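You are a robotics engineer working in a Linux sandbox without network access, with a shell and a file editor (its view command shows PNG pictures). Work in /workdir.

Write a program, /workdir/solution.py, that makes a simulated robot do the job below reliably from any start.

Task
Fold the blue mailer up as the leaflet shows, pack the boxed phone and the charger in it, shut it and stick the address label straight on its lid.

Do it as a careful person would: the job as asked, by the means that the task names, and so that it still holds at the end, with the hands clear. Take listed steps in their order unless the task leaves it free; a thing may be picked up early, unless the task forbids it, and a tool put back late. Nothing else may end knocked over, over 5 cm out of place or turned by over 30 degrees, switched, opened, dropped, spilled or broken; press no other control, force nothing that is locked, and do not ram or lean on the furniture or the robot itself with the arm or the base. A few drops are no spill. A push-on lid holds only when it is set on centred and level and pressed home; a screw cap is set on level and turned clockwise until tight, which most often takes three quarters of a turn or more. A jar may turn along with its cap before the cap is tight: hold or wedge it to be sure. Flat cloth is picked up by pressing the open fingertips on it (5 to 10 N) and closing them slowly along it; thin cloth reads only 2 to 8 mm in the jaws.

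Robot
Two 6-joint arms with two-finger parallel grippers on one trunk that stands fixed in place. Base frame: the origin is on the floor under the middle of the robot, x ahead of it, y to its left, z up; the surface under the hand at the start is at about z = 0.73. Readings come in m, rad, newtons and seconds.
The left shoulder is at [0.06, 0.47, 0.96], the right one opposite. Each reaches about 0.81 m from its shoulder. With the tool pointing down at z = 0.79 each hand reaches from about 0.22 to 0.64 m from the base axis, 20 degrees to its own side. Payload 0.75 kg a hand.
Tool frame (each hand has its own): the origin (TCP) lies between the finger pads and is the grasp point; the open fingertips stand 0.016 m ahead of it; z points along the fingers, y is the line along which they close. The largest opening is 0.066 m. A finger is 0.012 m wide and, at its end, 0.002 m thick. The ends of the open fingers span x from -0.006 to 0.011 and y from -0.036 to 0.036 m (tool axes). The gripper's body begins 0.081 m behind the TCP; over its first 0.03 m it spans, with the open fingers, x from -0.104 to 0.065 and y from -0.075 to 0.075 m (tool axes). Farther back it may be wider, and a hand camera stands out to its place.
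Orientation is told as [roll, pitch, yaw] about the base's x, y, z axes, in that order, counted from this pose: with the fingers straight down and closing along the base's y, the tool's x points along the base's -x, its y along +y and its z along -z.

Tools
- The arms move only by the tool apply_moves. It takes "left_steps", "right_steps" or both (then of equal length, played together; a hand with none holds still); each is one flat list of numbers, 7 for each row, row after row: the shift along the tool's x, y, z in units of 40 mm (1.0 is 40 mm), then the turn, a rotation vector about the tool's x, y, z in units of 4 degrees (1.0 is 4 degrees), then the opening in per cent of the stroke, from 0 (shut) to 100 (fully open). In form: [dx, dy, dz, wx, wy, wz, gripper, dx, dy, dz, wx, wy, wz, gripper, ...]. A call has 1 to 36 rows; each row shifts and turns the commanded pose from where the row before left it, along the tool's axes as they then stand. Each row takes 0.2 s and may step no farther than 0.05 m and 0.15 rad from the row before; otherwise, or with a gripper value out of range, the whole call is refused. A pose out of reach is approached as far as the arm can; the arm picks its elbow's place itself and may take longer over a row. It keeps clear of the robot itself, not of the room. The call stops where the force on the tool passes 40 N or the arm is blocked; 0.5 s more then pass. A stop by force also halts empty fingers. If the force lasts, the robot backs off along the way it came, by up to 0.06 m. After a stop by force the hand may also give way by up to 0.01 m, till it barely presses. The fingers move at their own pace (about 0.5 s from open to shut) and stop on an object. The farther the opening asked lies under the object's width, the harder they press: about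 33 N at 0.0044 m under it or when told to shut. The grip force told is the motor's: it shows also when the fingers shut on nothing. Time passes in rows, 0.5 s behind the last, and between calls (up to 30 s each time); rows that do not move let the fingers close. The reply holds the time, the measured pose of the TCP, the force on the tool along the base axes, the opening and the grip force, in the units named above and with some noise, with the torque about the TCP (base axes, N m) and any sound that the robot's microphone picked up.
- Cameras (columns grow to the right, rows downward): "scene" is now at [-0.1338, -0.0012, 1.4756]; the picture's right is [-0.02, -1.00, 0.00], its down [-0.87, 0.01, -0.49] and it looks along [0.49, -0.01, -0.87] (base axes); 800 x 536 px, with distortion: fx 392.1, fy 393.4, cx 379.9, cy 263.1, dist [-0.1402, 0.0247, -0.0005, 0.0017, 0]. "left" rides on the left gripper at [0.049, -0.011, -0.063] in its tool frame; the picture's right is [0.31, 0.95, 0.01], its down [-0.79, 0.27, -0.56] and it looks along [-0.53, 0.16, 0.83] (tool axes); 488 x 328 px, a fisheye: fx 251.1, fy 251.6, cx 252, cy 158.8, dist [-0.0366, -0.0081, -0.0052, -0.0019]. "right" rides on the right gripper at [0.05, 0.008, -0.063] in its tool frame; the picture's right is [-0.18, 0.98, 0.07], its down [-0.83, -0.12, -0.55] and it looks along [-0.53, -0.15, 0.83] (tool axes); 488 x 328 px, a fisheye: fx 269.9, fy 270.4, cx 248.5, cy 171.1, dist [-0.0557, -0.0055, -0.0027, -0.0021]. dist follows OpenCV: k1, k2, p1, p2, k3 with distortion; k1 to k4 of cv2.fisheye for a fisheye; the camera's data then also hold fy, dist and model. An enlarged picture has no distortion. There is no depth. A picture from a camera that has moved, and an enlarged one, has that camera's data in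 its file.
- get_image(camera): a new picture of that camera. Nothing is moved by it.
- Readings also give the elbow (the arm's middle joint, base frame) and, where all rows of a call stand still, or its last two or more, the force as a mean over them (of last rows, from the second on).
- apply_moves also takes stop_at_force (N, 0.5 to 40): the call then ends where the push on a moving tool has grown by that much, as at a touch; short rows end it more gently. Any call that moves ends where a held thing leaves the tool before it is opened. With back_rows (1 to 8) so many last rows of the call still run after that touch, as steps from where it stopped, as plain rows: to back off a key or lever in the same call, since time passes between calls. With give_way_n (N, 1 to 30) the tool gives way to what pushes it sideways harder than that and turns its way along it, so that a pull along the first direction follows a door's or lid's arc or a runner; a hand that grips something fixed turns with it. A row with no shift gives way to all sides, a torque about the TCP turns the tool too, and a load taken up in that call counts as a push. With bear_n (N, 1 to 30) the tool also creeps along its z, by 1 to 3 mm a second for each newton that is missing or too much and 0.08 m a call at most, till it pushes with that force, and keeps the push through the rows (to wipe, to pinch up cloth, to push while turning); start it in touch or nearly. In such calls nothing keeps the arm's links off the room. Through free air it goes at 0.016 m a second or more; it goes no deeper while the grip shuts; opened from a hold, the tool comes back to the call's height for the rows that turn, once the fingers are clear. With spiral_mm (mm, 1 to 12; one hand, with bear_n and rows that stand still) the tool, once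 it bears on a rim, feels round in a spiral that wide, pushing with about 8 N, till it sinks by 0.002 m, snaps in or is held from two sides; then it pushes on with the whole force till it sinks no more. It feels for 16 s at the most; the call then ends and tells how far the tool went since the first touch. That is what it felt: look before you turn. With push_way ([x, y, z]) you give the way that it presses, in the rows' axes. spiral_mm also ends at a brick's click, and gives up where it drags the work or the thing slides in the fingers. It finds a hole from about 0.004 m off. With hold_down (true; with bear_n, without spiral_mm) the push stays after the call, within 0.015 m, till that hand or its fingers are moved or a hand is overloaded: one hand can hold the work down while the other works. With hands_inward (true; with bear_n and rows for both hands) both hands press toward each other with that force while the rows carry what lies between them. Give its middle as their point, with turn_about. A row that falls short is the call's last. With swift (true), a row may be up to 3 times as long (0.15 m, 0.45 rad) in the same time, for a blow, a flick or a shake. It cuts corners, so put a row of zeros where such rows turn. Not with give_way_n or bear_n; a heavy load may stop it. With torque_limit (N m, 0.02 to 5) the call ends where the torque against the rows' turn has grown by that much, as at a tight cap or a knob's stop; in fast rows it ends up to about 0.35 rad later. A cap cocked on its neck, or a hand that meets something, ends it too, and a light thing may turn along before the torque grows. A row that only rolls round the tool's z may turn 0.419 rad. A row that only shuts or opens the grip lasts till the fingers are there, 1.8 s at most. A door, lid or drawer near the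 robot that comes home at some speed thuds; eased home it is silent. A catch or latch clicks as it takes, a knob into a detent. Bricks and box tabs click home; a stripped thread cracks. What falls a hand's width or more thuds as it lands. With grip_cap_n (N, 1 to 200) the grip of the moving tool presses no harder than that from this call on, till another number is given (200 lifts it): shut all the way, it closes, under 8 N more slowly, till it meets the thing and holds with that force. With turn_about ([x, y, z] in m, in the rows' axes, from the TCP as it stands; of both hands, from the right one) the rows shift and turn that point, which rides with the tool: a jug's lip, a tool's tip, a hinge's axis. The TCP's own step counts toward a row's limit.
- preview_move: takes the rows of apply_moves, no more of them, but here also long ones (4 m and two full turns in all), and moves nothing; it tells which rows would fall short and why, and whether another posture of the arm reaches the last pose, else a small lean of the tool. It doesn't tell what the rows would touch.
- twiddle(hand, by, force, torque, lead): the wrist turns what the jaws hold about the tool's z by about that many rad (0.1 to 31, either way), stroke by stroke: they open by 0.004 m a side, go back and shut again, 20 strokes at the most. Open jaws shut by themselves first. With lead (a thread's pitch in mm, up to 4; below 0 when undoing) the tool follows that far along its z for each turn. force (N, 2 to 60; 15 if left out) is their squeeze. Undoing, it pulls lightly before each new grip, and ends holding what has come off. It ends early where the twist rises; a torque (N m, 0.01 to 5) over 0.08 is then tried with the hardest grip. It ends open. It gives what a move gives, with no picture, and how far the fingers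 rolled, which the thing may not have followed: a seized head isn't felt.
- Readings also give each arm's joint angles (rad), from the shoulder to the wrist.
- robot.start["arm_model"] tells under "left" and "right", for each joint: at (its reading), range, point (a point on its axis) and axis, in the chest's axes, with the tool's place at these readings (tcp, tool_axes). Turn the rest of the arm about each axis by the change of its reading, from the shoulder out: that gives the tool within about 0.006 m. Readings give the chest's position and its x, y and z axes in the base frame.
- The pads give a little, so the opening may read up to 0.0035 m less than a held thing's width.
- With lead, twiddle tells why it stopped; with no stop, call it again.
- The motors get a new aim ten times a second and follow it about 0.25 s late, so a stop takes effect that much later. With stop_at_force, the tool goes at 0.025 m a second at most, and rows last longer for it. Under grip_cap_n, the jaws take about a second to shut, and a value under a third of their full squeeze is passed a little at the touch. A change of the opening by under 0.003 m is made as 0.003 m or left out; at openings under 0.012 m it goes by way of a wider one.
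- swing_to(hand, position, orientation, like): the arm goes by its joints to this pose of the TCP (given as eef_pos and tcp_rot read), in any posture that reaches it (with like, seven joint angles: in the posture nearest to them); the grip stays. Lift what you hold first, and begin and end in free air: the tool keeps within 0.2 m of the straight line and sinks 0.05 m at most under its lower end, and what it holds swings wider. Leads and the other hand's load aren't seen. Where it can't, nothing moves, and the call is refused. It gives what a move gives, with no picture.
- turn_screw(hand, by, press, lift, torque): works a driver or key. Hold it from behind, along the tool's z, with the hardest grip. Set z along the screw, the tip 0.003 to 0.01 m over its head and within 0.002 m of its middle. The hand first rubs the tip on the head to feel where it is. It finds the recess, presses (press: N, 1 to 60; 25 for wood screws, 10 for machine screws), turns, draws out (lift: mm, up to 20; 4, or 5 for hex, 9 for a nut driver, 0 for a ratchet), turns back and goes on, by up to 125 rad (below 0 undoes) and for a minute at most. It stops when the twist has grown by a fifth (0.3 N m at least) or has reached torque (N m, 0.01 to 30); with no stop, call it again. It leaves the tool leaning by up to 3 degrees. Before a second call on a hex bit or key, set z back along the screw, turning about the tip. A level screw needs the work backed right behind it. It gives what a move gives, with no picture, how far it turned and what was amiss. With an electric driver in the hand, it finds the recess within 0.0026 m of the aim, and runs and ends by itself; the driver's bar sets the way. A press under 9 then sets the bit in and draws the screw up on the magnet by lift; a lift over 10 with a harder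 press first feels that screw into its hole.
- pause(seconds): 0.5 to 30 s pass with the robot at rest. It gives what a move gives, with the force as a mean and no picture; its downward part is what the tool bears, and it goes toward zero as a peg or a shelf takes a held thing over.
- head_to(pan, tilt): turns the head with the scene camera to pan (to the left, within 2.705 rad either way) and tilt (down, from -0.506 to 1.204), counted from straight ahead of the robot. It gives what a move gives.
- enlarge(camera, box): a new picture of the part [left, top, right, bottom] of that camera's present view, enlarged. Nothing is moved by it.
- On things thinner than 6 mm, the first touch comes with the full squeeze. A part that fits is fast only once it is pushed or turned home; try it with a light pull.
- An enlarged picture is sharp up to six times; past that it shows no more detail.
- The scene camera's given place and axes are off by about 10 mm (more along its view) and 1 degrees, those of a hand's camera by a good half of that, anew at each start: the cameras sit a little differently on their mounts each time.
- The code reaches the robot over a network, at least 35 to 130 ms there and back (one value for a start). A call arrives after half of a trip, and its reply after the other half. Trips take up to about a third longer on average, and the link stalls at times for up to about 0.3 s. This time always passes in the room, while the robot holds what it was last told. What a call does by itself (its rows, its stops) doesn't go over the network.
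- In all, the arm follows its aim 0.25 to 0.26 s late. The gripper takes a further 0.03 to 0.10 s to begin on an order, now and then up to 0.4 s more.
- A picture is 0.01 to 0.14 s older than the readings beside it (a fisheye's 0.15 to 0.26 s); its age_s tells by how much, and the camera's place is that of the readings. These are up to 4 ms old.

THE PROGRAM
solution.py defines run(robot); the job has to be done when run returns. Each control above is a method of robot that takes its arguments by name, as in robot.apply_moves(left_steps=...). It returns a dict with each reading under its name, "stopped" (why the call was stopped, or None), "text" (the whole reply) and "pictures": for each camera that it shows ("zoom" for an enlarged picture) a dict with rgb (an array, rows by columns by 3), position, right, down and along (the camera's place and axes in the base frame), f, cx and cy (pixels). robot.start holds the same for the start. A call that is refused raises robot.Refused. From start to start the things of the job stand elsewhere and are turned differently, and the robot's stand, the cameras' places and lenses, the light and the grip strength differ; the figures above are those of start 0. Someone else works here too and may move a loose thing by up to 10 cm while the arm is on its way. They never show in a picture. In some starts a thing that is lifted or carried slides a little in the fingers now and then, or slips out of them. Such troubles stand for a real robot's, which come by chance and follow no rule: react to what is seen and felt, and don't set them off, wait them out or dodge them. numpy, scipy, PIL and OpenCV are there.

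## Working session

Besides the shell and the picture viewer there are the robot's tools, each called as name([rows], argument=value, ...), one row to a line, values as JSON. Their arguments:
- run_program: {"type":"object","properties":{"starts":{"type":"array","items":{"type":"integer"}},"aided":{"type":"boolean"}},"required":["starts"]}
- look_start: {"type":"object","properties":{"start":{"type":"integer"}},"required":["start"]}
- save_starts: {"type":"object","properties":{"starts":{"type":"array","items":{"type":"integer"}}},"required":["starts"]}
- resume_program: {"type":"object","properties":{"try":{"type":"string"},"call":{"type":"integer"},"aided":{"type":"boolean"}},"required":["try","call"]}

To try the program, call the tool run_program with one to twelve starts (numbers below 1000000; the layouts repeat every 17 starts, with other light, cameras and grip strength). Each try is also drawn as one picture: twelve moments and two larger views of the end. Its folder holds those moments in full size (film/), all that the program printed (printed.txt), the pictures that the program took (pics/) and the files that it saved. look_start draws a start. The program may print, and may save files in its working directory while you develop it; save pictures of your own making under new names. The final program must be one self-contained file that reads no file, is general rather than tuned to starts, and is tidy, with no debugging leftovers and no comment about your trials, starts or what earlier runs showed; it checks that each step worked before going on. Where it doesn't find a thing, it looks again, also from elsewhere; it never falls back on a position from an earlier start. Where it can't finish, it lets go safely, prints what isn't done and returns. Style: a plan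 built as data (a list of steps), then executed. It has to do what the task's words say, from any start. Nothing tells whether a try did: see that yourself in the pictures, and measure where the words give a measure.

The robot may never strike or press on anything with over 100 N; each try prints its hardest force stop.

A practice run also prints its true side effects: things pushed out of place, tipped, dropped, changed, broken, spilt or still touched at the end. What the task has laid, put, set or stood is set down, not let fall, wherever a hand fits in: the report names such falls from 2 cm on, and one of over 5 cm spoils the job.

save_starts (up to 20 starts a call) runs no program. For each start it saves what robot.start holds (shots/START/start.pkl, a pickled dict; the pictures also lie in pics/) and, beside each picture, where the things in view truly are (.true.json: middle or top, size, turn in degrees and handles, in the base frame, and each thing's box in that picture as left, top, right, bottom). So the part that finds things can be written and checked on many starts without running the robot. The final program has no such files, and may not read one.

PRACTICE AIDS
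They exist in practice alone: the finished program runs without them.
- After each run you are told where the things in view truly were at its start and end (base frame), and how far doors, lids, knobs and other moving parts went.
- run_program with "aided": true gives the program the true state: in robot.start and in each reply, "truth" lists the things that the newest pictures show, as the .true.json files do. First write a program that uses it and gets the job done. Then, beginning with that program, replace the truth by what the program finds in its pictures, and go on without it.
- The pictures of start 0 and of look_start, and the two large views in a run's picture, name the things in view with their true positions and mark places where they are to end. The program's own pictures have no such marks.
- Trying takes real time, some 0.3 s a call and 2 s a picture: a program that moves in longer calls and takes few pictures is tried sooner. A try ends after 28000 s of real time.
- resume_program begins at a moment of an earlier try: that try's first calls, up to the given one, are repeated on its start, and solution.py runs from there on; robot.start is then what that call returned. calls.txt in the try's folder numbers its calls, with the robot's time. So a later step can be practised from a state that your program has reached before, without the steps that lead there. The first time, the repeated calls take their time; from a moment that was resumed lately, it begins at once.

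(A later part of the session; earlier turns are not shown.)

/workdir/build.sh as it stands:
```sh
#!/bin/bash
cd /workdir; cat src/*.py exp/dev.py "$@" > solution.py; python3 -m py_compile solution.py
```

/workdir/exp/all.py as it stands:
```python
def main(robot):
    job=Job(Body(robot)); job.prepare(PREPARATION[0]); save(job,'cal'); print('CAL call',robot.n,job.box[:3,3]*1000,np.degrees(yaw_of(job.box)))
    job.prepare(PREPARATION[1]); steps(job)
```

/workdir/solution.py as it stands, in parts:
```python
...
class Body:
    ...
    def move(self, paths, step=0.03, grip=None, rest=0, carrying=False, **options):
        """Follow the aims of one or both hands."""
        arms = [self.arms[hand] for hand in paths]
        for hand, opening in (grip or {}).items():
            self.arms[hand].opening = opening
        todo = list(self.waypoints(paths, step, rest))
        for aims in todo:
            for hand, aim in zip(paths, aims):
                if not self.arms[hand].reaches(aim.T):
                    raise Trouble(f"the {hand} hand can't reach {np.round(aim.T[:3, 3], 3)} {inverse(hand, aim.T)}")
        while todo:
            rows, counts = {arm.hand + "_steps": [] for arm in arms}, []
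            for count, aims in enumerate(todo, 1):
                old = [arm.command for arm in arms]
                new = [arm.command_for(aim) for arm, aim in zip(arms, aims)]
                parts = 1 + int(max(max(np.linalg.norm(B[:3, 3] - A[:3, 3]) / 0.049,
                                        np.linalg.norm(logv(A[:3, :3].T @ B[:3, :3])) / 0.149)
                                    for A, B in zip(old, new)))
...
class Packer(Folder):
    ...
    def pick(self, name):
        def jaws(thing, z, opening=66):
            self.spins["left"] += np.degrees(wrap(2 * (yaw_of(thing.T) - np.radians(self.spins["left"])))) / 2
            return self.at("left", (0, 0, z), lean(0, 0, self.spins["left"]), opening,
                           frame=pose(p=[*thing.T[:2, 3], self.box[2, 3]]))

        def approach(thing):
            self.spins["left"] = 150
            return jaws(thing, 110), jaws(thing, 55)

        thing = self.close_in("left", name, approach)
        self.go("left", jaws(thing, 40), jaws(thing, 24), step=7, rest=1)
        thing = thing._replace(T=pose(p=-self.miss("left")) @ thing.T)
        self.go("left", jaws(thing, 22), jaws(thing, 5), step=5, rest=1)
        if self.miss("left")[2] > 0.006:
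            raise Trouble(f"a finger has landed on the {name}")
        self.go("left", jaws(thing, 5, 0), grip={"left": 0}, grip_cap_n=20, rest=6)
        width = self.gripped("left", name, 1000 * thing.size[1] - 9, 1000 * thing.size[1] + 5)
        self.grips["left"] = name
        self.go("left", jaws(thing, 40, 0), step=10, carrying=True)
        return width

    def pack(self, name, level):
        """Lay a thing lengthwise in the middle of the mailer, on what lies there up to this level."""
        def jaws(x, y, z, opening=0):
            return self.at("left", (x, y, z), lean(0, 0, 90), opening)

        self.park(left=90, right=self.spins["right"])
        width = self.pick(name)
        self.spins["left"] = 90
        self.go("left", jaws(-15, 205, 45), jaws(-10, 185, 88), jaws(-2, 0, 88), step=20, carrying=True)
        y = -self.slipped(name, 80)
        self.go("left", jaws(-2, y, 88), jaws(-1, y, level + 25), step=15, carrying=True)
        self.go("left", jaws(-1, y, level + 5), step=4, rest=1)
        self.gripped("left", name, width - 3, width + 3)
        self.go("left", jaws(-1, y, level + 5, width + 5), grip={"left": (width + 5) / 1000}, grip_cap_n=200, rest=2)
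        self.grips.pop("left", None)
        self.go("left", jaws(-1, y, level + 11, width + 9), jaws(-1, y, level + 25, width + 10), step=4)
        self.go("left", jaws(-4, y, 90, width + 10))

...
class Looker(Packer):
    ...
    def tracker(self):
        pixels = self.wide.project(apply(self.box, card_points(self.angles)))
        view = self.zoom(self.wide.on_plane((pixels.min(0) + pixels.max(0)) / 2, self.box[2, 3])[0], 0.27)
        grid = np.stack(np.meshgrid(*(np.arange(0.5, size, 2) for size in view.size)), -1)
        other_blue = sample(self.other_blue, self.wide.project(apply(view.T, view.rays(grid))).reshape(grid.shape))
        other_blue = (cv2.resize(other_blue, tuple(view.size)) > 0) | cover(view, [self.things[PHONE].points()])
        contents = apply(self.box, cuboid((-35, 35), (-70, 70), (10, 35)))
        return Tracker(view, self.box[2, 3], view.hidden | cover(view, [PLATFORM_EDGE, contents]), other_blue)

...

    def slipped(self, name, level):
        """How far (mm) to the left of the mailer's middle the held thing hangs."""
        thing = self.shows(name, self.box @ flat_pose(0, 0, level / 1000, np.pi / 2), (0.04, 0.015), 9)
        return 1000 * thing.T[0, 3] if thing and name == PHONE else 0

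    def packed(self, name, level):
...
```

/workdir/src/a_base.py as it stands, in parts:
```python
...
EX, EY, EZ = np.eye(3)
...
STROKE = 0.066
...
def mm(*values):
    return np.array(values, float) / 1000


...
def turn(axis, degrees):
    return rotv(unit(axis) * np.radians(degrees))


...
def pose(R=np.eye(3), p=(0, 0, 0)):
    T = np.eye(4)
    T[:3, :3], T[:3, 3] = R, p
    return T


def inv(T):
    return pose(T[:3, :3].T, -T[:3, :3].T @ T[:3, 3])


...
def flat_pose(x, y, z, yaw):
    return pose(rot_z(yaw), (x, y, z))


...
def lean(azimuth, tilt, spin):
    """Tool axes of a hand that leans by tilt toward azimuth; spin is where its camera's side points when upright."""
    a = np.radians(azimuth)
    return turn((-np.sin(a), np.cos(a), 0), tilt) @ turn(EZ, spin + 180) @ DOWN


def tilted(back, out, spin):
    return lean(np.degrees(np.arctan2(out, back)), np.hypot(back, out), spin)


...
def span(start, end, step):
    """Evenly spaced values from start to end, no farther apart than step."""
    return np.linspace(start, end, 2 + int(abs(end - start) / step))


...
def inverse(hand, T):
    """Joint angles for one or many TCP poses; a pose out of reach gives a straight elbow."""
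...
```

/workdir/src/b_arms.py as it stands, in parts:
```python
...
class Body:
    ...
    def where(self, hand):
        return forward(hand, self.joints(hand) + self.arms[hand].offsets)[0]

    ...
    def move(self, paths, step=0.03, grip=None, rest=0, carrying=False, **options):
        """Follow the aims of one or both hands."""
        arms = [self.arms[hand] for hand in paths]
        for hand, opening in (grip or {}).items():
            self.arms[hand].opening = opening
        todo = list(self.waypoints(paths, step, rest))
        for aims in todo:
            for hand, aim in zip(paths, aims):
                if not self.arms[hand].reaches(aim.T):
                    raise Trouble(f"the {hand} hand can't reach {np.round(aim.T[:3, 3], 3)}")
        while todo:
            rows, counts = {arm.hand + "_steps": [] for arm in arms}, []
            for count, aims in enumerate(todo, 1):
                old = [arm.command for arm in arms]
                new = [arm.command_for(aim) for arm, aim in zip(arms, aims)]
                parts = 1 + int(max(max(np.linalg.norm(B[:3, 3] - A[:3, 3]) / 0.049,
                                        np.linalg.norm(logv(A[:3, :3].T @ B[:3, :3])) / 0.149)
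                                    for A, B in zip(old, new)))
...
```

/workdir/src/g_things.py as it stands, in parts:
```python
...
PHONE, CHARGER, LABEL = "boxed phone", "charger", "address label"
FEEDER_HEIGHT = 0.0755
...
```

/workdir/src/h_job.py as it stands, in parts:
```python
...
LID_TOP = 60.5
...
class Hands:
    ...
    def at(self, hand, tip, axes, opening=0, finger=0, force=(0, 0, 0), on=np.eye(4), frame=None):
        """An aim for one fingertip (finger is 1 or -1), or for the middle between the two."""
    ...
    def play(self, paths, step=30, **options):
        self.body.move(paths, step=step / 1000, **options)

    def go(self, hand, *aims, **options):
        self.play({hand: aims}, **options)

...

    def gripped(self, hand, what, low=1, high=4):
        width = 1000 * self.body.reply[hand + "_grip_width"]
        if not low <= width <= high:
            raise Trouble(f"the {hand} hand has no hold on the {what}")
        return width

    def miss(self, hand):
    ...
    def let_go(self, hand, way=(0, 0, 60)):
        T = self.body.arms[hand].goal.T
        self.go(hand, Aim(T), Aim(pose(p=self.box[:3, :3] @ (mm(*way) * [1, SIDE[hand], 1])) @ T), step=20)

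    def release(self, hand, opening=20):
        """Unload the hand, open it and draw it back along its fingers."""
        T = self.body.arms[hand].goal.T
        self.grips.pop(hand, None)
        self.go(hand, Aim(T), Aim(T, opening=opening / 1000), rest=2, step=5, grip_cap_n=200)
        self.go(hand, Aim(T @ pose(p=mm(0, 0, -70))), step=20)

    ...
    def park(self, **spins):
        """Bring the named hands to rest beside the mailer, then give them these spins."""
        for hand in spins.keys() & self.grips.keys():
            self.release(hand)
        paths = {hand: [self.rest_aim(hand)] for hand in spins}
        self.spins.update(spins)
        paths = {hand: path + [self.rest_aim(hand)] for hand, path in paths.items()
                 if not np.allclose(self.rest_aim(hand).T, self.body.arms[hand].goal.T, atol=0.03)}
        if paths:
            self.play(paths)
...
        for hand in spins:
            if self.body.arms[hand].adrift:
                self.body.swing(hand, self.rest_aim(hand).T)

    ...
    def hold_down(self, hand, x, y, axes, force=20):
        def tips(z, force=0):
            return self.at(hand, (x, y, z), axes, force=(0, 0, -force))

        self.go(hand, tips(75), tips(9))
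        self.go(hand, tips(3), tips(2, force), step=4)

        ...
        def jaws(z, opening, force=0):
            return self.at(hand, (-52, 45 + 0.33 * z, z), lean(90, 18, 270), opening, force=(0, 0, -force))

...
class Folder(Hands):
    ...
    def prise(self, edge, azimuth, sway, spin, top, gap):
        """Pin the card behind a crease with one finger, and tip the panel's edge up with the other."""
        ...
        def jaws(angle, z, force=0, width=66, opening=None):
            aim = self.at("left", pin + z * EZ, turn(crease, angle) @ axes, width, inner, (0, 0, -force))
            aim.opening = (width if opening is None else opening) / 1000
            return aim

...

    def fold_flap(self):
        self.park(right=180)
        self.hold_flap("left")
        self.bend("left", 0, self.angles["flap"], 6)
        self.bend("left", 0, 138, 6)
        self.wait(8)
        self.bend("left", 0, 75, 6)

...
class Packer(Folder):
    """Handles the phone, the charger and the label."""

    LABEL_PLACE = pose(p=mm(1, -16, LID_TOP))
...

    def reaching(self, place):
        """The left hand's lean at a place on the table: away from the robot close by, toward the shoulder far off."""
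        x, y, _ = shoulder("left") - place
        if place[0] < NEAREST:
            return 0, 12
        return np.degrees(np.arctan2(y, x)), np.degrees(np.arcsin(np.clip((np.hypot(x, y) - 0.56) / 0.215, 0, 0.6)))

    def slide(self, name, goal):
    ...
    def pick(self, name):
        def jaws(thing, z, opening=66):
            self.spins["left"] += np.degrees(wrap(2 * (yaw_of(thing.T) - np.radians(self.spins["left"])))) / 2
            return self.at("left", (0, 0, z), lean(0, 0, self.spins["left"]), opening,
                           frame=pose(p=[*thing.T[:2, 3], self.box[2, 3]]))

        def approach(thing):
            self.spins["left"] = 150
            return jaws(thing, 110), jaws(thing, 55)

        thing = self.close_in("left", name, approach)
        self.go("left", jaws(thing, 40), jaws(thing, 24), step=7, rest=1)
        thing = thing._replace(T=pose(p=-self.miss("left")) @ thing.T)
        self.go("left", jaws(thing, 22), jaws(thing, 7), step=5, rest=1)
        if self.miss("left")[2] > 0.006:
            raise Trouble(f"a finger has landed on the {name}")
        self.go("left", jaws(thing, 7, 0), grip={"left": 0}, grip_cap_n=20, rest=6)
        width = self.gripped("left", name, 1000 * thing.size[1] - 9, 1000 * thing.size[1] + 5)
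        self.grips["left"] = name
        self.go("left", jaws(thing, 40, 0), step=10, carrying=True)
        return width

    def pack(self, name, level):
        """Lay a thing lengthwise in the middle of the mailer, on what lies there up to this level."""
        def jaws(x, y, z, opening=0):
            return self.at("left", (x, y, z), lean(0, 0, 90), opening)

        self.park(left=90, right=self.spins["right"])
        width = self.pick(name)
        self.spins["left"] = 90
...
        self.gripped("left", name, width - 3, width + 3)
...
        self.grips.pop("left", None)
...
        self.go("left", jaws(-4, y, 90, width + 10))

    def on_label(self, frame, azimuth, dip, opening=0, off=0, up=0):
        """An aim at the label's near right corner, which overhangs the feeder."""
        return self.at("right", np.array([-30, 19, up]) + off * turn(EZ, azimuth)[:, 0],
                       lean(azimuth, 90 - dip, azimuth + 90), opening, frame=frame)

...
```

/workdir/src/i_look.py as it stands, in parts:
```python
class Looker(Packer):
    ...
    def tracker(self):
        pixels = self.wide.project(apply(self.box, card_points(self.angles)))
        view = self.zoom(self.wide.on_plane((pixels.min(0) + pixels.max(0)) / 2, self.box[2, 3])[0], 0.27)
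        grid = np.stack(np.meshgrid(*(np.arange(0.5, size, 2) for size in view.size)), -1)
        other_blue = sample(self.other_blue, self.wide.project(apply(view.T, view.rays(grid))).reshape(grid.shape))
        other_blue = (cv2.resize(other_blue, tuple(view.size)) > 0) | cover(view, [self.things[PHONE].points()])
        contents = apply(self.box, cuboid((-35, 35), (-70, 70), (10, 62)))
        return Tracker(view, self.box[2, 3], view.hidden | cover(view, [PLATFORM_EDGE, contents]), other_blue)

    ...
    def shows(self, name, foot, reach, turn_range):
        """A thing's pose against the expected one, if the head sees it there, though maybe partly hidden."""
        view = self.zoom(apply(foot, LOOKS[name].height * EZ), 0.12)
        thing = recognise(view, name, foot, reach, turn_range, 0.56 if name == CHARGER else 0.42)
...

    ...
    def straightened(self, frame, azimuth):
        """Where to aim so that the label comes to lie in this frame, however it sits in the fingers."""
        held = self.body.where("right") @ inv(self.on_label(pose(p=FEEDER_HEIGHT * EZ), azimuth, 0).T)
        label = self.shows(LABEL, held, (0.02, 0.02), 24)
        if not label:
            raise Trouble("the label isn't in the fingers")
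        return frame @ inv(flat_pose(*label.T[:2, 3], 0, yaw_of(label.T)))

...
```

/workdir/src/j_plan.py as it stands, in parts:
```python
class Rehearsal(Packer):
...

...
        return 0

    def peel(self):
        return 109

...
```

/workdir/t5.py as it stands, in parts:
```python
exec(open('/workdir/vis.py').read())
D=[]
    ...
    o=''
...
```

```bash
cd /workdir && diff -rq src old/src_070; ./ed <<'EOF'
sub('h','''        if paths:
            self.play(paths)
        for hand in spins:
''','''        if paths:
            self.play(paths)
        for arm in self.body.arms.values():
            arm.adrift |= any(np.linalg.norm(self.miss(hand)) > 0.0045 for hand in spins)
        for hand in spins:
''')
sub('j','''    def gripped(self, hand, what, low=1, high=4):
        return (low + high) / 2
''','''    def gripped(self, hand, what, low=1, high=4):
        return (low + high) / 2

    def miss(self, hand):
        return np.zeros(3)
''')
sub('h','jaws(thing, 22), jaws(thing, 5), step=5','jaws(thing, 22), jaws(thing, 7), step=5')
sub('h','jaws(thing, 5, 0), grip','jaws(thing, 7, 0), grip')
sub('h','''        self.go("left", jaws(-15, 205, 45), jaws(-10, 185, 88), jaws(-2, 0, 88), step=20, carrying=True)
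        y = -self.slipped(name, 80)
        self.go("left", jaws(-2, y, 88), jaws(-1, y, level + 25), step=15, carrying=True)
        self.go("left", jaws(-1, y, level + 5), step=4, rest=1)
        self.gripped("left", name, width - 3, width + 3)
        self.go("left", jaws(-1, y, level + 5, width + 5), grip={"left": (width + 5) / 1000}, grip_cap_n=200, rest=2)
        self.grips.pop("left", None)
        self.go("left", jaws(-1, y, level + 11, width + 9), jaws(-1, y, level + 25, width + 10), step=4)
''','''        self.go("left", jaws(-15, 205, 45), jaws(-10, 185, 90), jaws(-2, 0, 90), step=20, carrying=True)
        y, z = -self.slipped(80) if name == PHONE else 0, max(level + 7, self.DEEPEST)
        self.go("left", jaws(-2, y, 90), jaws(-1, y, z + 20), step=15, carrying=True)
        self.go("left", jaws(-1, y, z), step=4, rest=1)
        self.gripped("left", name, width - 3, width + 3)
        self.go("left", jaws(-1, y, z, width + 4), grip={"left": (width + 4) / 1000}, grip_cap_n=200, rest=2)
        self.grips.pop("left", None)
        self.go("left", jaws(-1, y, z + 10, width + 4), jaws(-1, y, z + 24, width + 10), step=4)
''')
sub('h','''    LABEL_PLACE = pose(p=mm(1, -16, LID_TOP))
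''','''    LABEL_PLACE = pose(p=mm(1, -16, LID_TOP))
    DEEPEST = 18  # Any lower, the fingers would wedge between the walls as they let go of the phone.
''')
sub('i','''    def slipped(self, name, level):
        """How far (mm) to the left of the mailer's middle the held thing hangs."""
        thing = self.shows(name, self.box @ flat_pose(0, 0, level / 1000, np.pi / 2), (0.04, 0.015), 9)
        return 1000 * thing.T[0, 3] if thing and name == PHONE else 0
''','''    def slipped(self, level):
        """How far (mm) to the left of the mailer's middle the held phone hangs."""
        phone = self.shows(PHONE, self.box @ flat_pose(0, 0, level / 1000, np.pi / 2), (0.04, 0.015), 9)
        return 1000 * phone.T[0, 3] if phone else 0
''')
sub('j','def slipped(self, name, level):','def slipped(self, level):')
sub('h','''    def fold_flap(self):
''','''    def fold_flap(self):
        self.park(right=180)
''')
sub('i','(10, 35)))','(10, 62)))')
sub('b',''' {np.round(aim.T[:3, 3], 3)} {inverse(hand, aim.T)}")''',''' {np.round(aim.T[:3, 3], 3)}")''')
EOF
python3 t5.py; for s in 0 5 10 13 15; do echo "== $s"; awk '/STEP 22/{p=1} p' runs/070_start$s/out.txt | grep -E "lab\(|REC" | cut -c1-200; done
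```

```text
0 0  | s0.54 0.78 -2.2 -5.1 y-0.5 | s0.52 0.75 -2.7 -1.5 y-1.6 | s0.55 0.82 -0.6 -5.8 y-0.2 | s0.52 0.78  3.4 -4.1 y-2.0 | s0.48 0.73 -5.6 -3.8 y-2.2
109 7  | s0.75 0.97  0.2 -3.9 y-0.3 | s0.67 0.93  0.3  0.1 y-1.3 | s0.77 0.93  2.1 -4.8 y-0.2 | s0.65 0.95  7.0 -3.1 y-1.8 | s0.69 0.93 -1.2 -2.3 y-0.8
125 8  | s0.76 0.97  1.7 -3.5 y 0.6 | s0.68 0.92 -1.9  0.7 y-0.1 | s0.78 0.93  3.6 -4.4 y 0.5 | s0.66 0.95  8.8 -2.6 y-1.1 | s0.69 0.92  0.2 -1.6 y 0.2
140 8  | s0.76 0.97  2.3 -3.4 y 1.2 | s0.67 0.95  2.3  0.7 y 0.4 | s0.77 0.93  4.2 -4.4 y 0.9 | s0.66 0.95  9.6 -2.6 y-0.6 | s0.69 0.93  0.8 -1.5 y 1.0
155 8  | s0.70 0.97  2.5 -3.4 y 1.8 | s0.64 0.92 -1.6  0.4 y 1.4 | s0.76 0.93  4.6 -4.5 y 1.5 | s0.52 0.93  5.9 -2.6 y-0.1 | s0.65 0.90 -3.1 -1.7 y 1.8
125 12  | s0.76 0.77  4.4 -2.2 y 1.8 | s0.65 0.72  3.6  2.1 y 1.6 | s0.79 0.77  6.2 -3.4 y 1.6 | s0.57 0.78  8.4 -1.5 y 0.1 | s0.64 0.77 -0.1 -0.0 y 1.6
140 12  | s0.61 0.82  0.9 -2.3 y 2.7 | s0.59 0.80  0.7  2.0 y 2.4 | s0.57 0.80  2.9 -3.4 y 2.3 | s0.59 0.83  8.8 -1.4 y 0.7 | s0.65 0.80 -0.4 -0.0 y 3.0
155 12  | s0.64 0.92  1.6 -2.5 y 3.0 | s0.60 0.87  1.5  1.8 y 2.8 | s0.63 0.92  3.8 -3.6 y 2.5 | s0.62 0.88  9.6 -1.6 y 1.1 | s0.67 0.87  0.3 -0.2 y 3.5
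== 0
#409 REC addre scene yes s0.96 sh1.00 403 -345 y7.0 err(-1 2 0.0) | 
#411 peel R[21 -412 76] e[0 0 0] F[0 -3 0] g0.0 | lab(404 -347 808 y7 t0)
#412 peel R[21 -411 116] e[-1 1 1] F[1 -1 -4] g0.0 | lab(403 -348 839 y8 t19)
#413 peel R[20 -411 147] e[-1 1 1] F[2 -1 -2] g0.0 | lab(403 -348 870 y8 t19)
#414 lay_label R[-31 -35 105] e[-2 0 -1] F[-2 -2 2] g0.0 | lab(346 22 823 y4 t23)
#415 REC addre scene yes s0.54 sh0.78 341 22 y0.6 err(-5 0 -3.4) | 
#418 lay_label R[-28 -31 72] e[-1 -1 0] F[-2 -3 4] g0.0 | lab(349 28 798 y3 t10)
#419 lay_label L[0 3 62] e[-1 1 2] F[-1 1 12] g40.7 | lab(350 28 797 y3 t16)
#420 lay_label R[-27 -29 77] e[0 1 4] F[-5 -7 12] g8.1 | lab(350 28 798 y3 t21)
#421 lay_label R[-36 -55 74] e[-1 0 2] F[1 3 -3] g9.9 | lab(350 26 790 y4 t3)
#434 REC addre scene yes s1.00 sh1.00 350 25 y3.8 err(-1 0 -0.2) | 
== 5
#472 REC addre scene yes s0.96 sh1.00 435 -210 y-23.0 err(7 5 1.0) | 
#474 peel R[49 -332 77] e[0 1 2] F[-2 -2 0] g0.0 | lab(428 -215 808 y-24 t0)
#475 peel R[48 -330 115] e[-1 2 -1] F[2 1 -5] g0.0 | lab(426 -214 837 y-23 t19)
#476 peel R[48 -329 143] e[-2 4 -3] F[2 0 -5] g0.0 | lab(425 -213 865 y-22 t19)
#477 lay_label R[-29 -35 104] e[0 0 -2] F[-2 -3 3] g0.0 | lab(332 91 823 y3 t23)
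#478 REC addre scene yes s0.48 sh0.73 331 93 y-0.2 err(-1 2 -3.2) | 
#481 lay_label R[-21 -32 71] e[2 0 -1] F[-2 -3 3] g0.0 | lab(340 98 798 y4 t10)
#482 lay_label L[-1 2 63] e[-2 0 2] F[1 -1 9] g41.0 | lab(340 98 798 y5 t22)
#483 lay_label R[-21 -29 77] e[2 3 4] F[-4 -4 8] g9.0 | lab(339 99 801 y4 t34)
#484 lay_label R[-29 -57 74] e[1 0 1] F[2 4 -4] g10.1 | lab(340 98 797 y5 t18)
#487 lay_label L[-1 2 76] e[-2 0 1] F[0 -1 -3] g41.0 | lab(340 96 791 y6 t3)
#498 REC addre scene yes s1.00 sh1.00 344 98 y7.2 err(3 2 1.2) | 
== 10
#462 REC addre scene yes s0.94 sh0.97 402 -219 y-18.7 err(3 2 0.3) | 
#464 peel R[-1 -335 79] e[1 0 4] F[-4 -2 4] g0.0 | lab(401 -220 810 y-20 t0)
#465 peel R[-3 -335 114] e[-1 1 -2] F[3 0 -5] g0.0 | lab(397 -222 831 y-18 t26)
#466 peel R[-2 -335 142] e[0 1 -3] F[3 1 -4] g0.0 | lab(399 -221 862 y-18 t22)
#467 lay_label R[-29 -35 104] e[0 0 -2] F[-2 -3 2] g0.0 | lab(338 87 823 y6 t22)
#468 REC addre scene yes s0.52 sh0.75 336 88 y3.3 err(-2 1 -2.7) | 
#471 lay_label R[-25 -35 71] e[1 -1 -1] F[-3 -3 3] g0.0 | lab(342 91 798 y7 t10)
#472 lay_label L[0 1 64] e[-1 -1 3] F[0 1 10] g40.3 | lab(342 91 797 y7 t19)
#473 lay_label R[-24 -33 75] e[2 1 2] F[-7 -8 11] g8.0 | rfe91 rbe91 ro91 lab(342 92 800 y7 t28)
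#474 lay_label R[-32 -59 72] e[0 1 0] F[3 4 -3] g9.9 | rfe90 rbe90 lab(342 90 792 y8 t4)
#476 park | lab(342 90 792 y8 t2)
#487 REC addre scene yes s1.00 sh1.00 344 89 y8.4 err(1 0 0.4) | 
== 13
#419 REC addre scene yes s0.98 sh1.00 448 -445 y-16.6 err(-10 -1 -0.6) | 
#421 peel R[65 -450 75] e[-1 1 -1] F[-3 -2 12] g0.3 | lab(458 -444 797 y-16 t0)
#422 peel R[65 -450 114] e[-1 1 -1] F[2 -1 -4] g0.0 | lab(458 -445 825 y-14 t19)
#423 peel R[64 -449 144] e[-2 2 -2] F[3 -2 -4] g0.0 | lab(457 -444 855 y-14 t19)
#424 lay_label R[-29 -35 104] e[0 0 -1] F[-1 -2 3] g0.0 | lab(355 -24 815 y2 t22)
#425 REC addre scene yes s0.55 sh0.82 347 -26 y-1.2 err(-8 -2 -3.2) | 
#428 lay_label R[-29 -31 71] e[-1 -1 -2] F[-2 -3 4] g0.0 | lab(356 -18 788 y1 t10)
#429 lay_label L[1 2 63] e[0 0 3] F[1 -1 9] g40.1 | lab(356 -18 788 y2 t16)
#430 lay_label R[-29 -28 75] e[0 1 3] F[-3 -4 8] g9.2 | ro90 rt89 ri90 lab(356 -17 788 y1 t22)
#431 lay_label R[-36 -53 72] e[1 1 0] F[2 2 -5] g9.9 | lab(356 -19 780 y2 t3)
#444 REC addre scene yes s1.00 sh1.00 351 -22 y1.7 err(-5 -3 -0.3) | 
== 15
#408 REC addre scene yes s0.99 sh1.00 462 -370 y-24.0 err(-6 5 -0.0) | 
#411 peel R[61 -400 115] e[0 1 -1] F[2 -2 -6] g0.0 | lab(469 -376 834 y-24 t19)
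#412 peel R[61 -399 144] e[-1 1 -1] F[3 -2 -6] g0.0 | lab(468 -376 863 y-24 t19)
#413 lay_label R[-31 -36 104] e[-2 -1 -2] F[-2 -2 4] g0.0 | lab(351 -3 822 y3 t22)
#414 REC addre scene yes s0.52 sh0.78 343 -1 y1.0 err(-8 2 -2.0) | 
#417 lay_label R[-31 -34 71] e[0 -2 -1] F[-2 -2 3] g0.0 | lab(350 2 797 y5 t11)
#418 lay_label L[0 2 63] e[-1 0 2] F[0 3 12] g40.3 | ph(342 18 740 y-87 t0) lab(350 2 796 y5 t17)
#419 lay_label R[-31 -33 75] e[1 -1 2] F[-6 -6 10] g8.8 | ro91 lab(350 2 796 y5 t21)
#420 lay_label R[-40 -57 73] e[0 -1 0] F[2 2 -4] g10.1 | lab(351 0 789 y6 t3)
#429 lay_label L[2 4 73] e[1 0 -1] F[1 0 -3] g59.6 | ph(343 16 740 y-87 t0) lab(352 -2 789 y5 t3)
#433 REC addre scene yes s1.00 sh1.00 346 0 y5.5 err(-6 2 0.5) | 
```

```bash
cd /workdir && grep -n "DEEPEST\|adrift |=" src/*.py; ./ed <<'EOF'
sub('i','''        held = self.body.where("right") @ inv(self.on_label(pose(p=FEEDER_HEIGHT * EZ), azimuth, 0).T)
        label = self.shows(LABEL, held, (0.02, 0.02), 24)
''','''        held = self.body.where("right") @ inv(self.on_label(np.eye(4), azimuth, 0).T)
        pinch, droop = mm(-30, -19, 0), turn(turn(EZ, 40)[:, 1], 8)
        label = self.shows(LABEL, held @ pose(droop, pinch - droop @ (pinch + FEEDER_HEIGHT * EZ)), (0.02, 0.02), 24)
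''')
EOF
for s in 0 5 10 13 14 15; do echo "== $s"; awk '/STEP 2 /{p=1} /STEP 3 /{p=0} p' runs/070_start$s/out.txt | grep -E "prise|SEE|STOP|lift" | cut -c1-150; done
```

```text
src/h_job.py:74:            arm.adrift |= any(np.linalg.norm(self.miss(hand)) > 0.0045 for hand in spins)
src/h_job.py:505:    DEEPEST = 18  # Any lower, the fingers would wedge between the walls as they let go of the phone.
src/h_job.py:558:        y, z = -self.slipped(80) if name == PHONE else 0, max(level + 7, self.DEEPEST)
== 0
STEP 2 lift the edge of the front wall call 97 t 199
#104 SEE t218 m0.000 box(375 34 y2.2) err(-2 1 0.1) B51/52 lw10/3 | 
#106 prise L[-46 39 13] e[1 -1 2] F[0 0 2] g64.7 |
#107 prise L[-47 41 4] e[0 1 2] F[1 3 20] g64.7 |
#108 prise L[-51 41 3] e[-4 1 1] F[-10 10 23] g60.5 | F5
#109 prise L[-50 39 4] e[-2 -1 2] F[-7 6 21] g55.7 | F36
#110 prise L[-45 38 7] e[3 -2 4] F[1 1 -2] g56.8 | F11 box(384 32 732 y2 t0)
#111 prise L[-45 38 21] e[3 -2 1] F[4 -5 -4] g65.8 |
#112 prise L[-45 39 70] e[3 -1 0] F[3 -4 -2] g65.8 |
#114 SEE t244 m0.000 box(382 33 y2.5) err(-2 1 0.1) F11/10 lw9/3 | 
== 5
STEP 2 lift the edge of the front wall call 114 t 235
#121 SEE t254 m0.001 box(342 84 y-7.5) err(3 3 1.0) L-1/4 lw4/4 | 
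#123 prise L[-48 40 10] e[0 0 -1] F[0 0 2] g64.4 |
#124 prise L[-48 40 4] e[0 0 2] F[-1 4 24] g64.4 |
#125 prise L[-52 40 4] e[-4 0 2] F[-12 9 24] g59.4 | F5
#126 prise L[-47 40 -1] e[1 0 -3] F[-1 0 9] g38.5 | box(337 82 732 y-8 t0)
lift the edge of the front wall: the left hand has no hold on the card's edge
#130 SEE t279 m0.001 box(337 85 y-7.0) err(3 2 1.0) F7/6 L-0/4 | 
#137 SEE t297 m0.001 box(342 90 y-7.4) err(3 2 0.9) L-0/4 | 
#139 prise L[-47 39 11] e[1 -1 0] F[1 0 2] g64.8 |
#140 prise L[-47 39 4] e[1 -1 2] F[-1 3 22] g64.8 |
#141 prise L[-51 39 4] e[-4 -1 2] F[-10 5 21] g60.5 | F10
#142 prise L[-51 39 3] e[-4 -1 1] F[-10 4 19] g56.9 | F43
#143 prise L[-46 38 7] e[2 -2 4] F[-1 1 -2] g57.2 | F16 B48 box(346 88 734 y-7 t1)
#144 prise L[-45 38 22] e[3 -2 2] F[5 -3 -3] g65.9 | ro3 rt2 box(348 89 745 y-5 t6)
#145 prise L[-46 38 71] e[2 -2 1] F[4 -3 -2] g65.9 | ro1 box(351 91 732 y-4 t0)
#147 SEE t323 m0.001 box(354 93 y-3.1) err(3 2 0.9) F16/16 | 
== 10
STEP 2 lift the edge of the front wall call 97 t 198
#104 SEE t218 m0.000 box(366 111 y-1.7) err(0 1 0.4) B51/52 | 
#110 SEE t230 m0.000 box(366 111 y-1.4) err(0 1 0.7)  | 
#112 prise L[-49 40 9] e[-1 0 -2] F[-1 0 1] g64.7 |
   STOP 113 stopped in row 5 (left hand): the force on the tool passed its limit at 45 N (the readings are from after the stop); the commanded pose is
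#113 prise L[-49 40 5] e[-1 0 3] F[1 -1 5] g64.9 |
lift the edge of the front wall: stopped in row 5 (left hand): the force on the tool passed its limit at 45 N (the readings are from after the stop)
#119 SEE t248 m0.000 box(366 111 y-1.4) err(1 1 0.5) F1/1 | 
#120 prise L[-48 40 11] e[-1 0 0] F[0 -1 2] g64.7 |
#121 prise L[-49 41 5] e[-2 1 3] F[-1 6 27] g64.7 |
#122 prise L[-53 41 4] e[-5 1 2] F[-10 7 24] g56.9 | F4 box(365 111 732 y-1 t0)
#123 prise L[-51 40 5] e[-3 0 3] F[-8 3 20] g55.6 | F36
#124 prise L[-45 38 8] e[3 -2 5] F[-2 2 -2] g55.4 | F11 box(373 110 734 y0 t1)
#125 prise L[-47 40 20] e[0 0 0] F[4 -2 -3] g65.9 | ro3 box(371 113 743 y1 t5)
#126 prise L[-49 40 69] e[-1 0 -1] F[5 -4 -3] g65.9 | B50 ro1 box(376 117 732 y4 t0)
#128 SEE t269 m0.000 box(376 118 y4.3) err(1 1 0.4) F11/11 | 
== 13
STEP 2 lift the edge of the front wall call 97 t 204
#104 SEE t222 m0.000 box(369 -4 y2.1) err(-5 -3 -0.7) L-4/3 lw10/4 | 
#106 prise L[-47 39 11] e[0 -1 0] F[1 -1 2] g64.6 |
#107 prise L[-48 40 4] e[0 0 2] F[0 5 31] g64.6 |
#108 prise L[-52 40 4] e[-4 0 2] F[-9 9 25] g59.5 | F4
#109 prise L[-45 42 -5] e[3 2 -7] F[-2 4 9] g23.8 | box(367 1 722 y3 t0)
lift the edge of the front wall: the left hand has no hold on the card's edge
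#113 SEE t248 m0.000 box(359 -1 y2.2) err(-5 -3 -0.6) F5/5 L-3/3 T10 lw10/4 | 
#120 SEE t266 m0.000 box(376 -7 y3.6) err(-5 -3 -0.6) L-3/3 lw10/4 | 
#122 prise L[-47 42 7] e[1 2 -4] F[-2 4 1] g64.9 |
#123 prise L[-46 40 4] e[2 0 2] F[0 4 24] g64.9 |
#124 prise L[-51 40 4] e[-3 0 2] F[-9 13 23] g61.5 | F9
#125 prise L[-50 38 4] e[-3 -2 2] F[-7 7 22] g55.4 | F40
   STOP 126 stopped in row 2 (left hand): the force on the tool passed its limit at 40 N (the readings are from after the stop); the commanded pose is
#126 prise L[-52 38 7] e[-5 -2 4] F[-1 2 8] g64.3 | F14 box(384 -4 722 y5 t0)
lift the edge of the front wall: stopped in row 2 (left hand): the force on the tool passed its limit at 40 N (the readings are from after the stop)
#132 SEE t293 m0.000 box(411 8 y5.0) err(-4 -4 -0.6) F14/14 L-2/3 lw10/4 | 
#133 SEE t293 m0.000 box(411 8 y5.0) err(-4 -4 -0.6) F14/14 L-2/3 lw9/4 | 
== 14
STEP 2 lift the edge of the front wall call 88 t 191
#95 SEE t211 m0.000 box(380 16 y3.8) err(1 1 1.3) B50/53 | 
#97 prise L[-48 39 9] e[-1 -1 -2] F[1 -2 1] g64.8 |
#98 prise L[-49 41 2] e[-1 1 0] F[0 5 28] g65.2 |
#99 prise L[-53 40 2] e[-6 0 0] F[-7 9 21] g60.0 | F4 box(378 14 735 y3 t0)
#100 prise L[-52 39 2] e[-4 -1 0] F[-6 7 19] g57.2 | F35 box(380 14 735 y3 t0)
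#101 prise L[-46 29 28] e[1 -11 25] F[0 0 -3] g58.0 | F13 ro3 rt2 ri2 box(389 8 753 y6 t7)
#102 prise L[-49 32 42] e[-1 -8 22] F[2 -4 -3] g66.0 | box(386 13 763 y7 t11)
#103 prise L[-50 32 92] e[-2 -8 22] F[3 -5 -1] g66.0 | B51 ro1 box(390 13 735 y9 t0)
#105 SEE t238 m0.000 box(391 15 y10.4) err(1 2 1.2) F13/12 | 
== 15
STEP 2 lift the edge of the front wall call 97 t 204
#104 SEE t223 m0.000 box(379 9 y4.5) err(-6 2 0.2) B52/53 lw10/4 | 
#106 prise L[-50 43 9] e[-2 3 -2] F[-1 2 2] g65.0 |
#107 prise L[-50 43 4] e[-3 3 2] F[-3 10 26] g65.2 |
#108 prise L[-52 41 3] e[-5 1 1] F[-8 9 24] g56.0 | F3 box(387 6 730 y5 t0)
#109 prise L[-50 41 4] e[-3 1 2] F[-6 8 20] g55.6 | F35
#110 prise L[-48 40 8] e[0 0 5] F[1 -1 -2] g57.1 | F11 box(391 5 730 y5 t0)
#111 prise L[-48 39 21] e[-1 -1 1] F[3 -4 -3] g66.1 |
#112 prise L[-48 39 71] e[0 -1 1] F[2 -3 -2] g66.1 |
#114 SEE t250 m0.000 box(385 6 y5.0) err(-7 2 0.0) F11/10 | 
```

```bash
cd /workdir && for s in 0 5 10 13 14 15; do echo "== $s"; awk '/STEP 0 /{p=1} /STEP 1 /{p=0} p' runs/070_start$s/out.txt | grep -E "prise|STOP|lift the.*:" | sed -n 3,6p | cut -c1-150; done; for s in 0 10 13 15; do echo "== $s";  grep -B3 -A3 "heard: click" runs/070_start$s/out.txt | cut -c1-130; done
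```

```text
== 0
#73 prise L[165 71 4] e[-1 0 2] F[-1 0 20] g65.1 |
#74 prise L[167 74 4] e[1 3 2] F[-7 11 22] g60.1 | lw4 box(318 0 732 y2 t0)
#75 prise L[167 74 4] e[1 3 2] F[-8 10 20] g53.9 | lw31
#76 prise L[169 68 10] e[3 -3 7] F[-1 1 -2] g54.3 | lw10 box(319 -4 732 y1 t0)
== 5
#90 prise L[166 68 5] e[0 -3 3] F[-4 1 26] g64.4 |
#91 prise L[167 70 5] e[1 0 3] F[-9 9 21] g62.3 | lw5 box(308 32 732 y-2 t0)
#92 prise L[168 75 3] e[2 4 1] F[-5 8 20] g47.5 | lw30
#93 prise L[170 66 14] e[4 -5 11] F[1 -1 -2] g47.2 | lw11 box(308 29 732 y-3 t0)
== 10
#73 prise L[165 70 5] e[-1 -1 3] F[-8 2 26] g65.7 |
#74 prise L[166 72 5] e[0 1 3] F[-8 9 24] g60.7 | lw5 box(302 62 732 y2 t0)
#75 prise L[167 72 5] e[1 1 3] F[-7 8 21] g54.4 | lw32
#76 prise L[168 67 10] e[2 -4 7] F[0 0 -1] g54.0 | lw10 box(303 58 732 y2 t0)
== 13
#73 prise L[166 69 6] e[0 -2 4] F[-2 1 23] g65.3 |
#74 prise L[168 73 6] e[2 3 4] F[-6 10 22] g60.9 | lw4 box(319 -1 722 y3 t0)
#75 prise L[169 75 5] e[3 4 3] F[-5 10 21] g53.0 | lw31
#76 prise L[169 69 12] e[3 -2 9] F[-2 4 -1] g53.4 | lw10 box(320 -5 722 y2 t0)
== 14
#64 prise L[166 70 3] e[0 -1 1] F[-1 -1 20] g64.4 |
#65 prise L[166 73 3] e[0 2 1] F[-10 9 23] g59.2 | lw5
#66 prise L[166 74 2] e[0 3 0] F[-8 8 19] g51.2 | lw31
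#67 prise L[168 69 9] e[2 -2 6] F[2 -2 -3] g51.6 | lw10 box(318 49 735 y-6 t0)
== 15
#73 prise L[165 71 4] e[-1 0 2] F[0 1 19] g64.8 |
#74 prise L[166 74 4] e[0 3 2] F[-5 8 19] g59.2 | lw5
#75 prise L[168 76 2] e[2 5 0] F[-1 6 19] g47.2 | lw29
#76 prise L[169 68 13] e[3 -2 10] F[-1 2 -1] g48.6 | lw10 box(321 1 730 y1 t0)
== 0
#257 roll_side R[-10 -79 23] e[-2 2 2] F[-2 0 6] g13.4 | rfe90 rbe90 ro91 rt70 ri104
#258 roll_side R[-7 -88 11] e[0 2 0] F[-1 1 6] g24.9 | rt76 ri94
#259 roll_side R[-7 -89 12] e[0 1 0] F[0 2 -4] g8.1 | rt69 ri111
   TEXT 260 heard: click
#260 roll_side R[-8 -89 8] e[0 1 -8] F[4 10 12] g8.1 | F86 rt81 ri100
#261 roll_side R[-8 -89 7] e[0 1 -9] F[5 12 9] g8.1 | rt84 ri97
#262 release R[-3 -87 16] e[2 3 0] F[0 -1 -3] g24.2 | F88
--
#291 roll_side L[-9 78 25] e[-1 -4 5] F[-1 -6 2] g19.1 | lo89 lt90 li74 rt83
#292 roll_side L[-6 84 16] e[1 -6 5] F[-1 -2 8] g24.4 | ri97
#293 roll_side L[-3 89 16] e[4 -1 4] F[0 -1 0] g8.1 | lt70 li110 box(375 -23 732 y-1 t0)
   TEXT 294 heard: click
#294 roll_side L[-4 89 14] e[4 -1 -2] F[6 -9 14] g8.4 | lt81 li100
#295 roll_side L[-4 89 12] e[3 -1 -4] F[9 -11 12] g8.1 | lt84 li97
#296 release L[-1 88 18] e[4 -2 1] F[0 -2 -4] g24.2 |
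== 10
#285 roll_side R[-10 -79 24] e[-2 3 3] F[-1 8 3] g16.8 | rfe89 rbe89 ro89 rt80 ri88
#286 roll_side R[-8 -87 14] e[-1 3 3] F[-2 -1 7] g25.2 |
#287 roll_side R[-7 -90 13] e[0 0 1] F[0 1 -1] g8.4 | rt70 ri110
   TEXT 288 heard: click
#288 roll_side R[-7 -90 11] e[0 0 -5] F[4 12 13] g8.4 | F87 rt81 ri100
#289 roll_side R[-7 -90 10] e[0 0 -6] F[5 14 10] g8.4 | rt83 ri97
#290 release R[-3 -89 19] e[3 1 2] F[1 1 -2] g24.4 |
--
#319 roll_side L[-10 77 27] e[-2 -5 6] F[-1 -6 5] g19.7 | lfe89 lo89 lt91 li72
#320 roll_side L[-7 83 18] e[0 -7 7] F[-2 -3 9] g25.4 | rt82
#321 roll_side L[-4 88 18] e[3 -2 6] F[-1 2 -1] g8.4 | lt70 li110 ri98 box(365 -18 732 y0 t0)
   TEXT 322 heard: click
#322 roll_side L[-4 88 16] e[3 -2 0] F[5 -7 15] g8.4 | lt81 li100
#323 roll_side L[-4 88 15] e[3 -2 -1] F[7 -11 12] g8.4 | lt83 li97
#324 release L[-2 90 16] e[4 0 0] F[0 0 -3] g24.4 |
== 13
#284 roll_side R[-10 -77 27] e[-2 5 6] F[-1 5 4] g18.4 | F86 rfe89 rbe89 ro89 rt89 ri76
#285 roll_side R[-7 -83 17] e[0 7 6] F[-2 3 8] g25.2 | ri74
#286 roll_side R[-6 -88 16] e[1 2 4] F[-1 -4 -2] g8.2 | rt70 ri111
   TEXT 287 heard: click
#287 roll_side R[-6 -88 14] e[1 2 -2] F[4 9 14] g8.2 | rt80 ri100
#288 roll_side R[-6 -87 12] e[1 3 -4] F[5 10 13] g8.2 | F88 rt83 ri98
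#289 release R[-3 -87 17] e[3 3 1] F[2 5 -2] g24.1 |
--
#318 roll_side L[-11 77 26] e[-3 -4 5] F[0 -6 2] g18.7 | lfe89 lo89 lt88 li77 rt83 ri98
#319 roll_side L[-8 84 16] e[-2 -6 5] F[-2 0 6] g24.5 | box(380 -18 721 y0 t0)
#320 roll_side L[-6 87 16] e[1 -3 4] F[-2 2 -3] g8.2 | lt70 li110 box(382 -20 722 y-1 t0)
   TEXT 321 heard: click
#321 roll_side L[-7 88 13] e[0 -2 -3] F[8 -10 12] g8.2 | lt81 li100
#322 roll_side L[-8 88 12] e[-1 -2 -4] F[6 -9 12] g8.2 | lt83 li98 box(380 -20 721 y0 t0)
#323 release L[-4 85 21] e[2 -5 4] F[3 -3 -2] g24.1 |
== 15
#256 roll_side R[-10 -78 24] e[-2 4 3] F[0 7 1] g19.4 | F85 rfe89 ro89 rt90 ri74
#257 roll_side R[-8 -85 16] e[-1 5 5] F[-2 1 8] g24.7 |
#258 roll_side R[-6 -89 15] e[1 1 3] F[-2 -4 -2] g8.1 | rt69 ri111 box(383 38 730 y-10 t0)
   TEXT 259 heard: click
#259 roll_side R[-5 -89 13] e[2 1 -3] F[5 10 14] g8.3 | rt81 ri100
#260 roll_side R[-5 -89 12] e[2 1 -4] F[5 11 14] g8.3 | F88 rt84 ri97
#261 release R[-3 -88 17] e[3 2 0] F[-1 -1 -3] g24.1 |
--
#290 roll_side L[-11 79 26] e[-3 -3 5] F[0 -5 2] g16.9 | lbe89 lo89 lt82 li85 rt84 ri97
#291 roll_side L[-8 85 16] e[-2 -5 5] F[-2 -1 7] g24.7 | lt85 li81
#292 roll_side L[-6 88 16] e[1 -2 4] F[-1 1 -2] g8.3 | lt70 li111 box(379 -24 730 y-1 t0)
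   TEXT 293 heard: click
#293 roll_side L[-8 88 13] e[-1 -2 -3] F[7 -11 10] g8.3 | lt81 li100
#294 roll_side L[-10 89 12] e[-2 -1 -4] F[7 -11 11] g8.3 | B89 lt84 li96 box(377 -23 730 y0 t0)
#295 release L[-4 87 22] e[2 -3 5] F[1 -3 -2] g24.1 |
```

```bash
cd /workdir && ./ed <<'EOF'
sub('h','''        self.go("left", jaws(-3, 4), jaws(-3, 2, 14), step=4)
        self.go("left", *[jaws(angle, 2, 14, 57, 54) for angle in (-3, -3, *span(-3, 1, 0.3))], grip={"left": 0.054},
                grip_cap_n=9)
        self.go("left", *[jaws(angle, 2, 14, 58, 0) for angle in (1, top)], grip={"left": 0}, step=5, grip_cap_n=13)
        width = self.gripped("left", "card's edge", 42, 64)
        self.go("left", jaws(top, 3, 0, width), grip={"left": width / 1000}, step=5)
        self.go("left", jaws(top, 10), jaws(top, 20), grip={"left": STROKE}, step=10, grip_cap_n=200)
        self.go("left", jaws(0, 70))
''','''        self.go("left", jaws(-3, 5), jaws(-3, 4, 14), step=4)
        self.go("left", *[jaws(angle, 3, 15, 57, 54) for angle in (-3, -3, -3, *span(-3, 1, 0.3))], grip={"left": 0.054},
                grip_cap_n=9)
        self.go("left", *[jaws(angle, 3, 15, 58, 0) for angle in (1, top)], grip={"left": 0}, step=5, grip_cap_n=13)
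        width = self.gripped("left", "card's edge", 42, 64)
        self.go("left", jaws(top, 3, 0, width), grip={"left": width / 1000}, step=5)
        self.go("left", jaws(top, 10), jaws(top, 20), grip={"left": STROKE}, step=10, grip_cap_n=200)
        self.go("left", jaws(0, 70))
''')
sub('h','''        self.prise((-110, 40), 180, -10, 270, 34, 3.5)
''','''        self.hold_down("right", -10, 80, lean(90, 25, 255), 12)
        self.prise((-110, 40), 180, -10, 270, 34, 3.5)
        self.let_go("right", (-10, 30, 70))
''')
sub('h','''            if caught:
                break
        self.release(hand, 24)
''','''            if caught:
                break
        self.release(hand, 24)
        self.go(hand, *[self.at(hand, (-10, 88.5, z), tilted(-8, 5, 210), 2, force=(0, 0, -force))
                        for z, force in ((80, 0), (62, 0), (61, 16), (61, 16), (61, 16), (62, 0), (80, 0))], step=6)
''')
EOF
./build.sh exp/truth.py exp/all.py && cat dryall.sh && time python3 dry.py 0 3 2>&1 | tail -20
```

```text
#!/bin/bash
cd /workdir
(OMP_NUM_THREADS=1 python3 dry.py 0 1 2 3 4 5 6 7 8 $1 > /tmp/d0.txt 2>&1 & OMP_NUM_THREADS=1 python3 dry.py 9 10 11 12 13 14 15 16 $1 > /tmp/d9.txt 2>&1; wait); cat /tmp/d0.txt /tmp/d9.txt | grep -v "^ pose.*| $\|WARN\|cpu" | cut -c1-150
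python3 -c "
import cv2,numpy as np
cv2.imwrite('pics/m.png',cv2.resize(np.vstack([cv2.imread('pics/dry0.png'),cv2.imread('pics/dry9.png')]),None,fx=.75,fy=.75,interpolation=cv2.INTER_AREA))"
START 0 [0.317, -0.063, 0.732] 3.0
 slide boxed phone 491 310 -> 510 329
 slide charger 275 250 -> 291 346
 pose lift the edge of a win 310 11 1 | 
 pose lift the edge of the f 379 30 3 | 
 pose bend the lid back 369 30 11 | 
 pose crease the right side  371 45 -9 | 
 pose crease the left side w 371 -20 0 | 
Traceback (most recent call last):
  File "/workdir/dry.py", line 96, in <module>
    job.carry_out(s,rest)
    ~~~~~~~~~~~~~^^^^^^^^
  File "/workdir/src/j_plan.py", line 184, in carry_out
    step.action(self, *step.arguments)
    ~~~~~~~~~~~^^^^^^^^^^^^^^^^^^^^^^^
  File "/workdir/src/h_job.py", line 562, in pack
    y, z = -self.slipped(80) if name == PHONE else 0, max(level + 7, self.DEEPEST)
            ~~~~~~~~~~~~^^^^
TypeError: <lambda>() missing 1 required positional argument: 'l'
real	0m36.267s
user	0m36.185s
sys	0m0.196s
```

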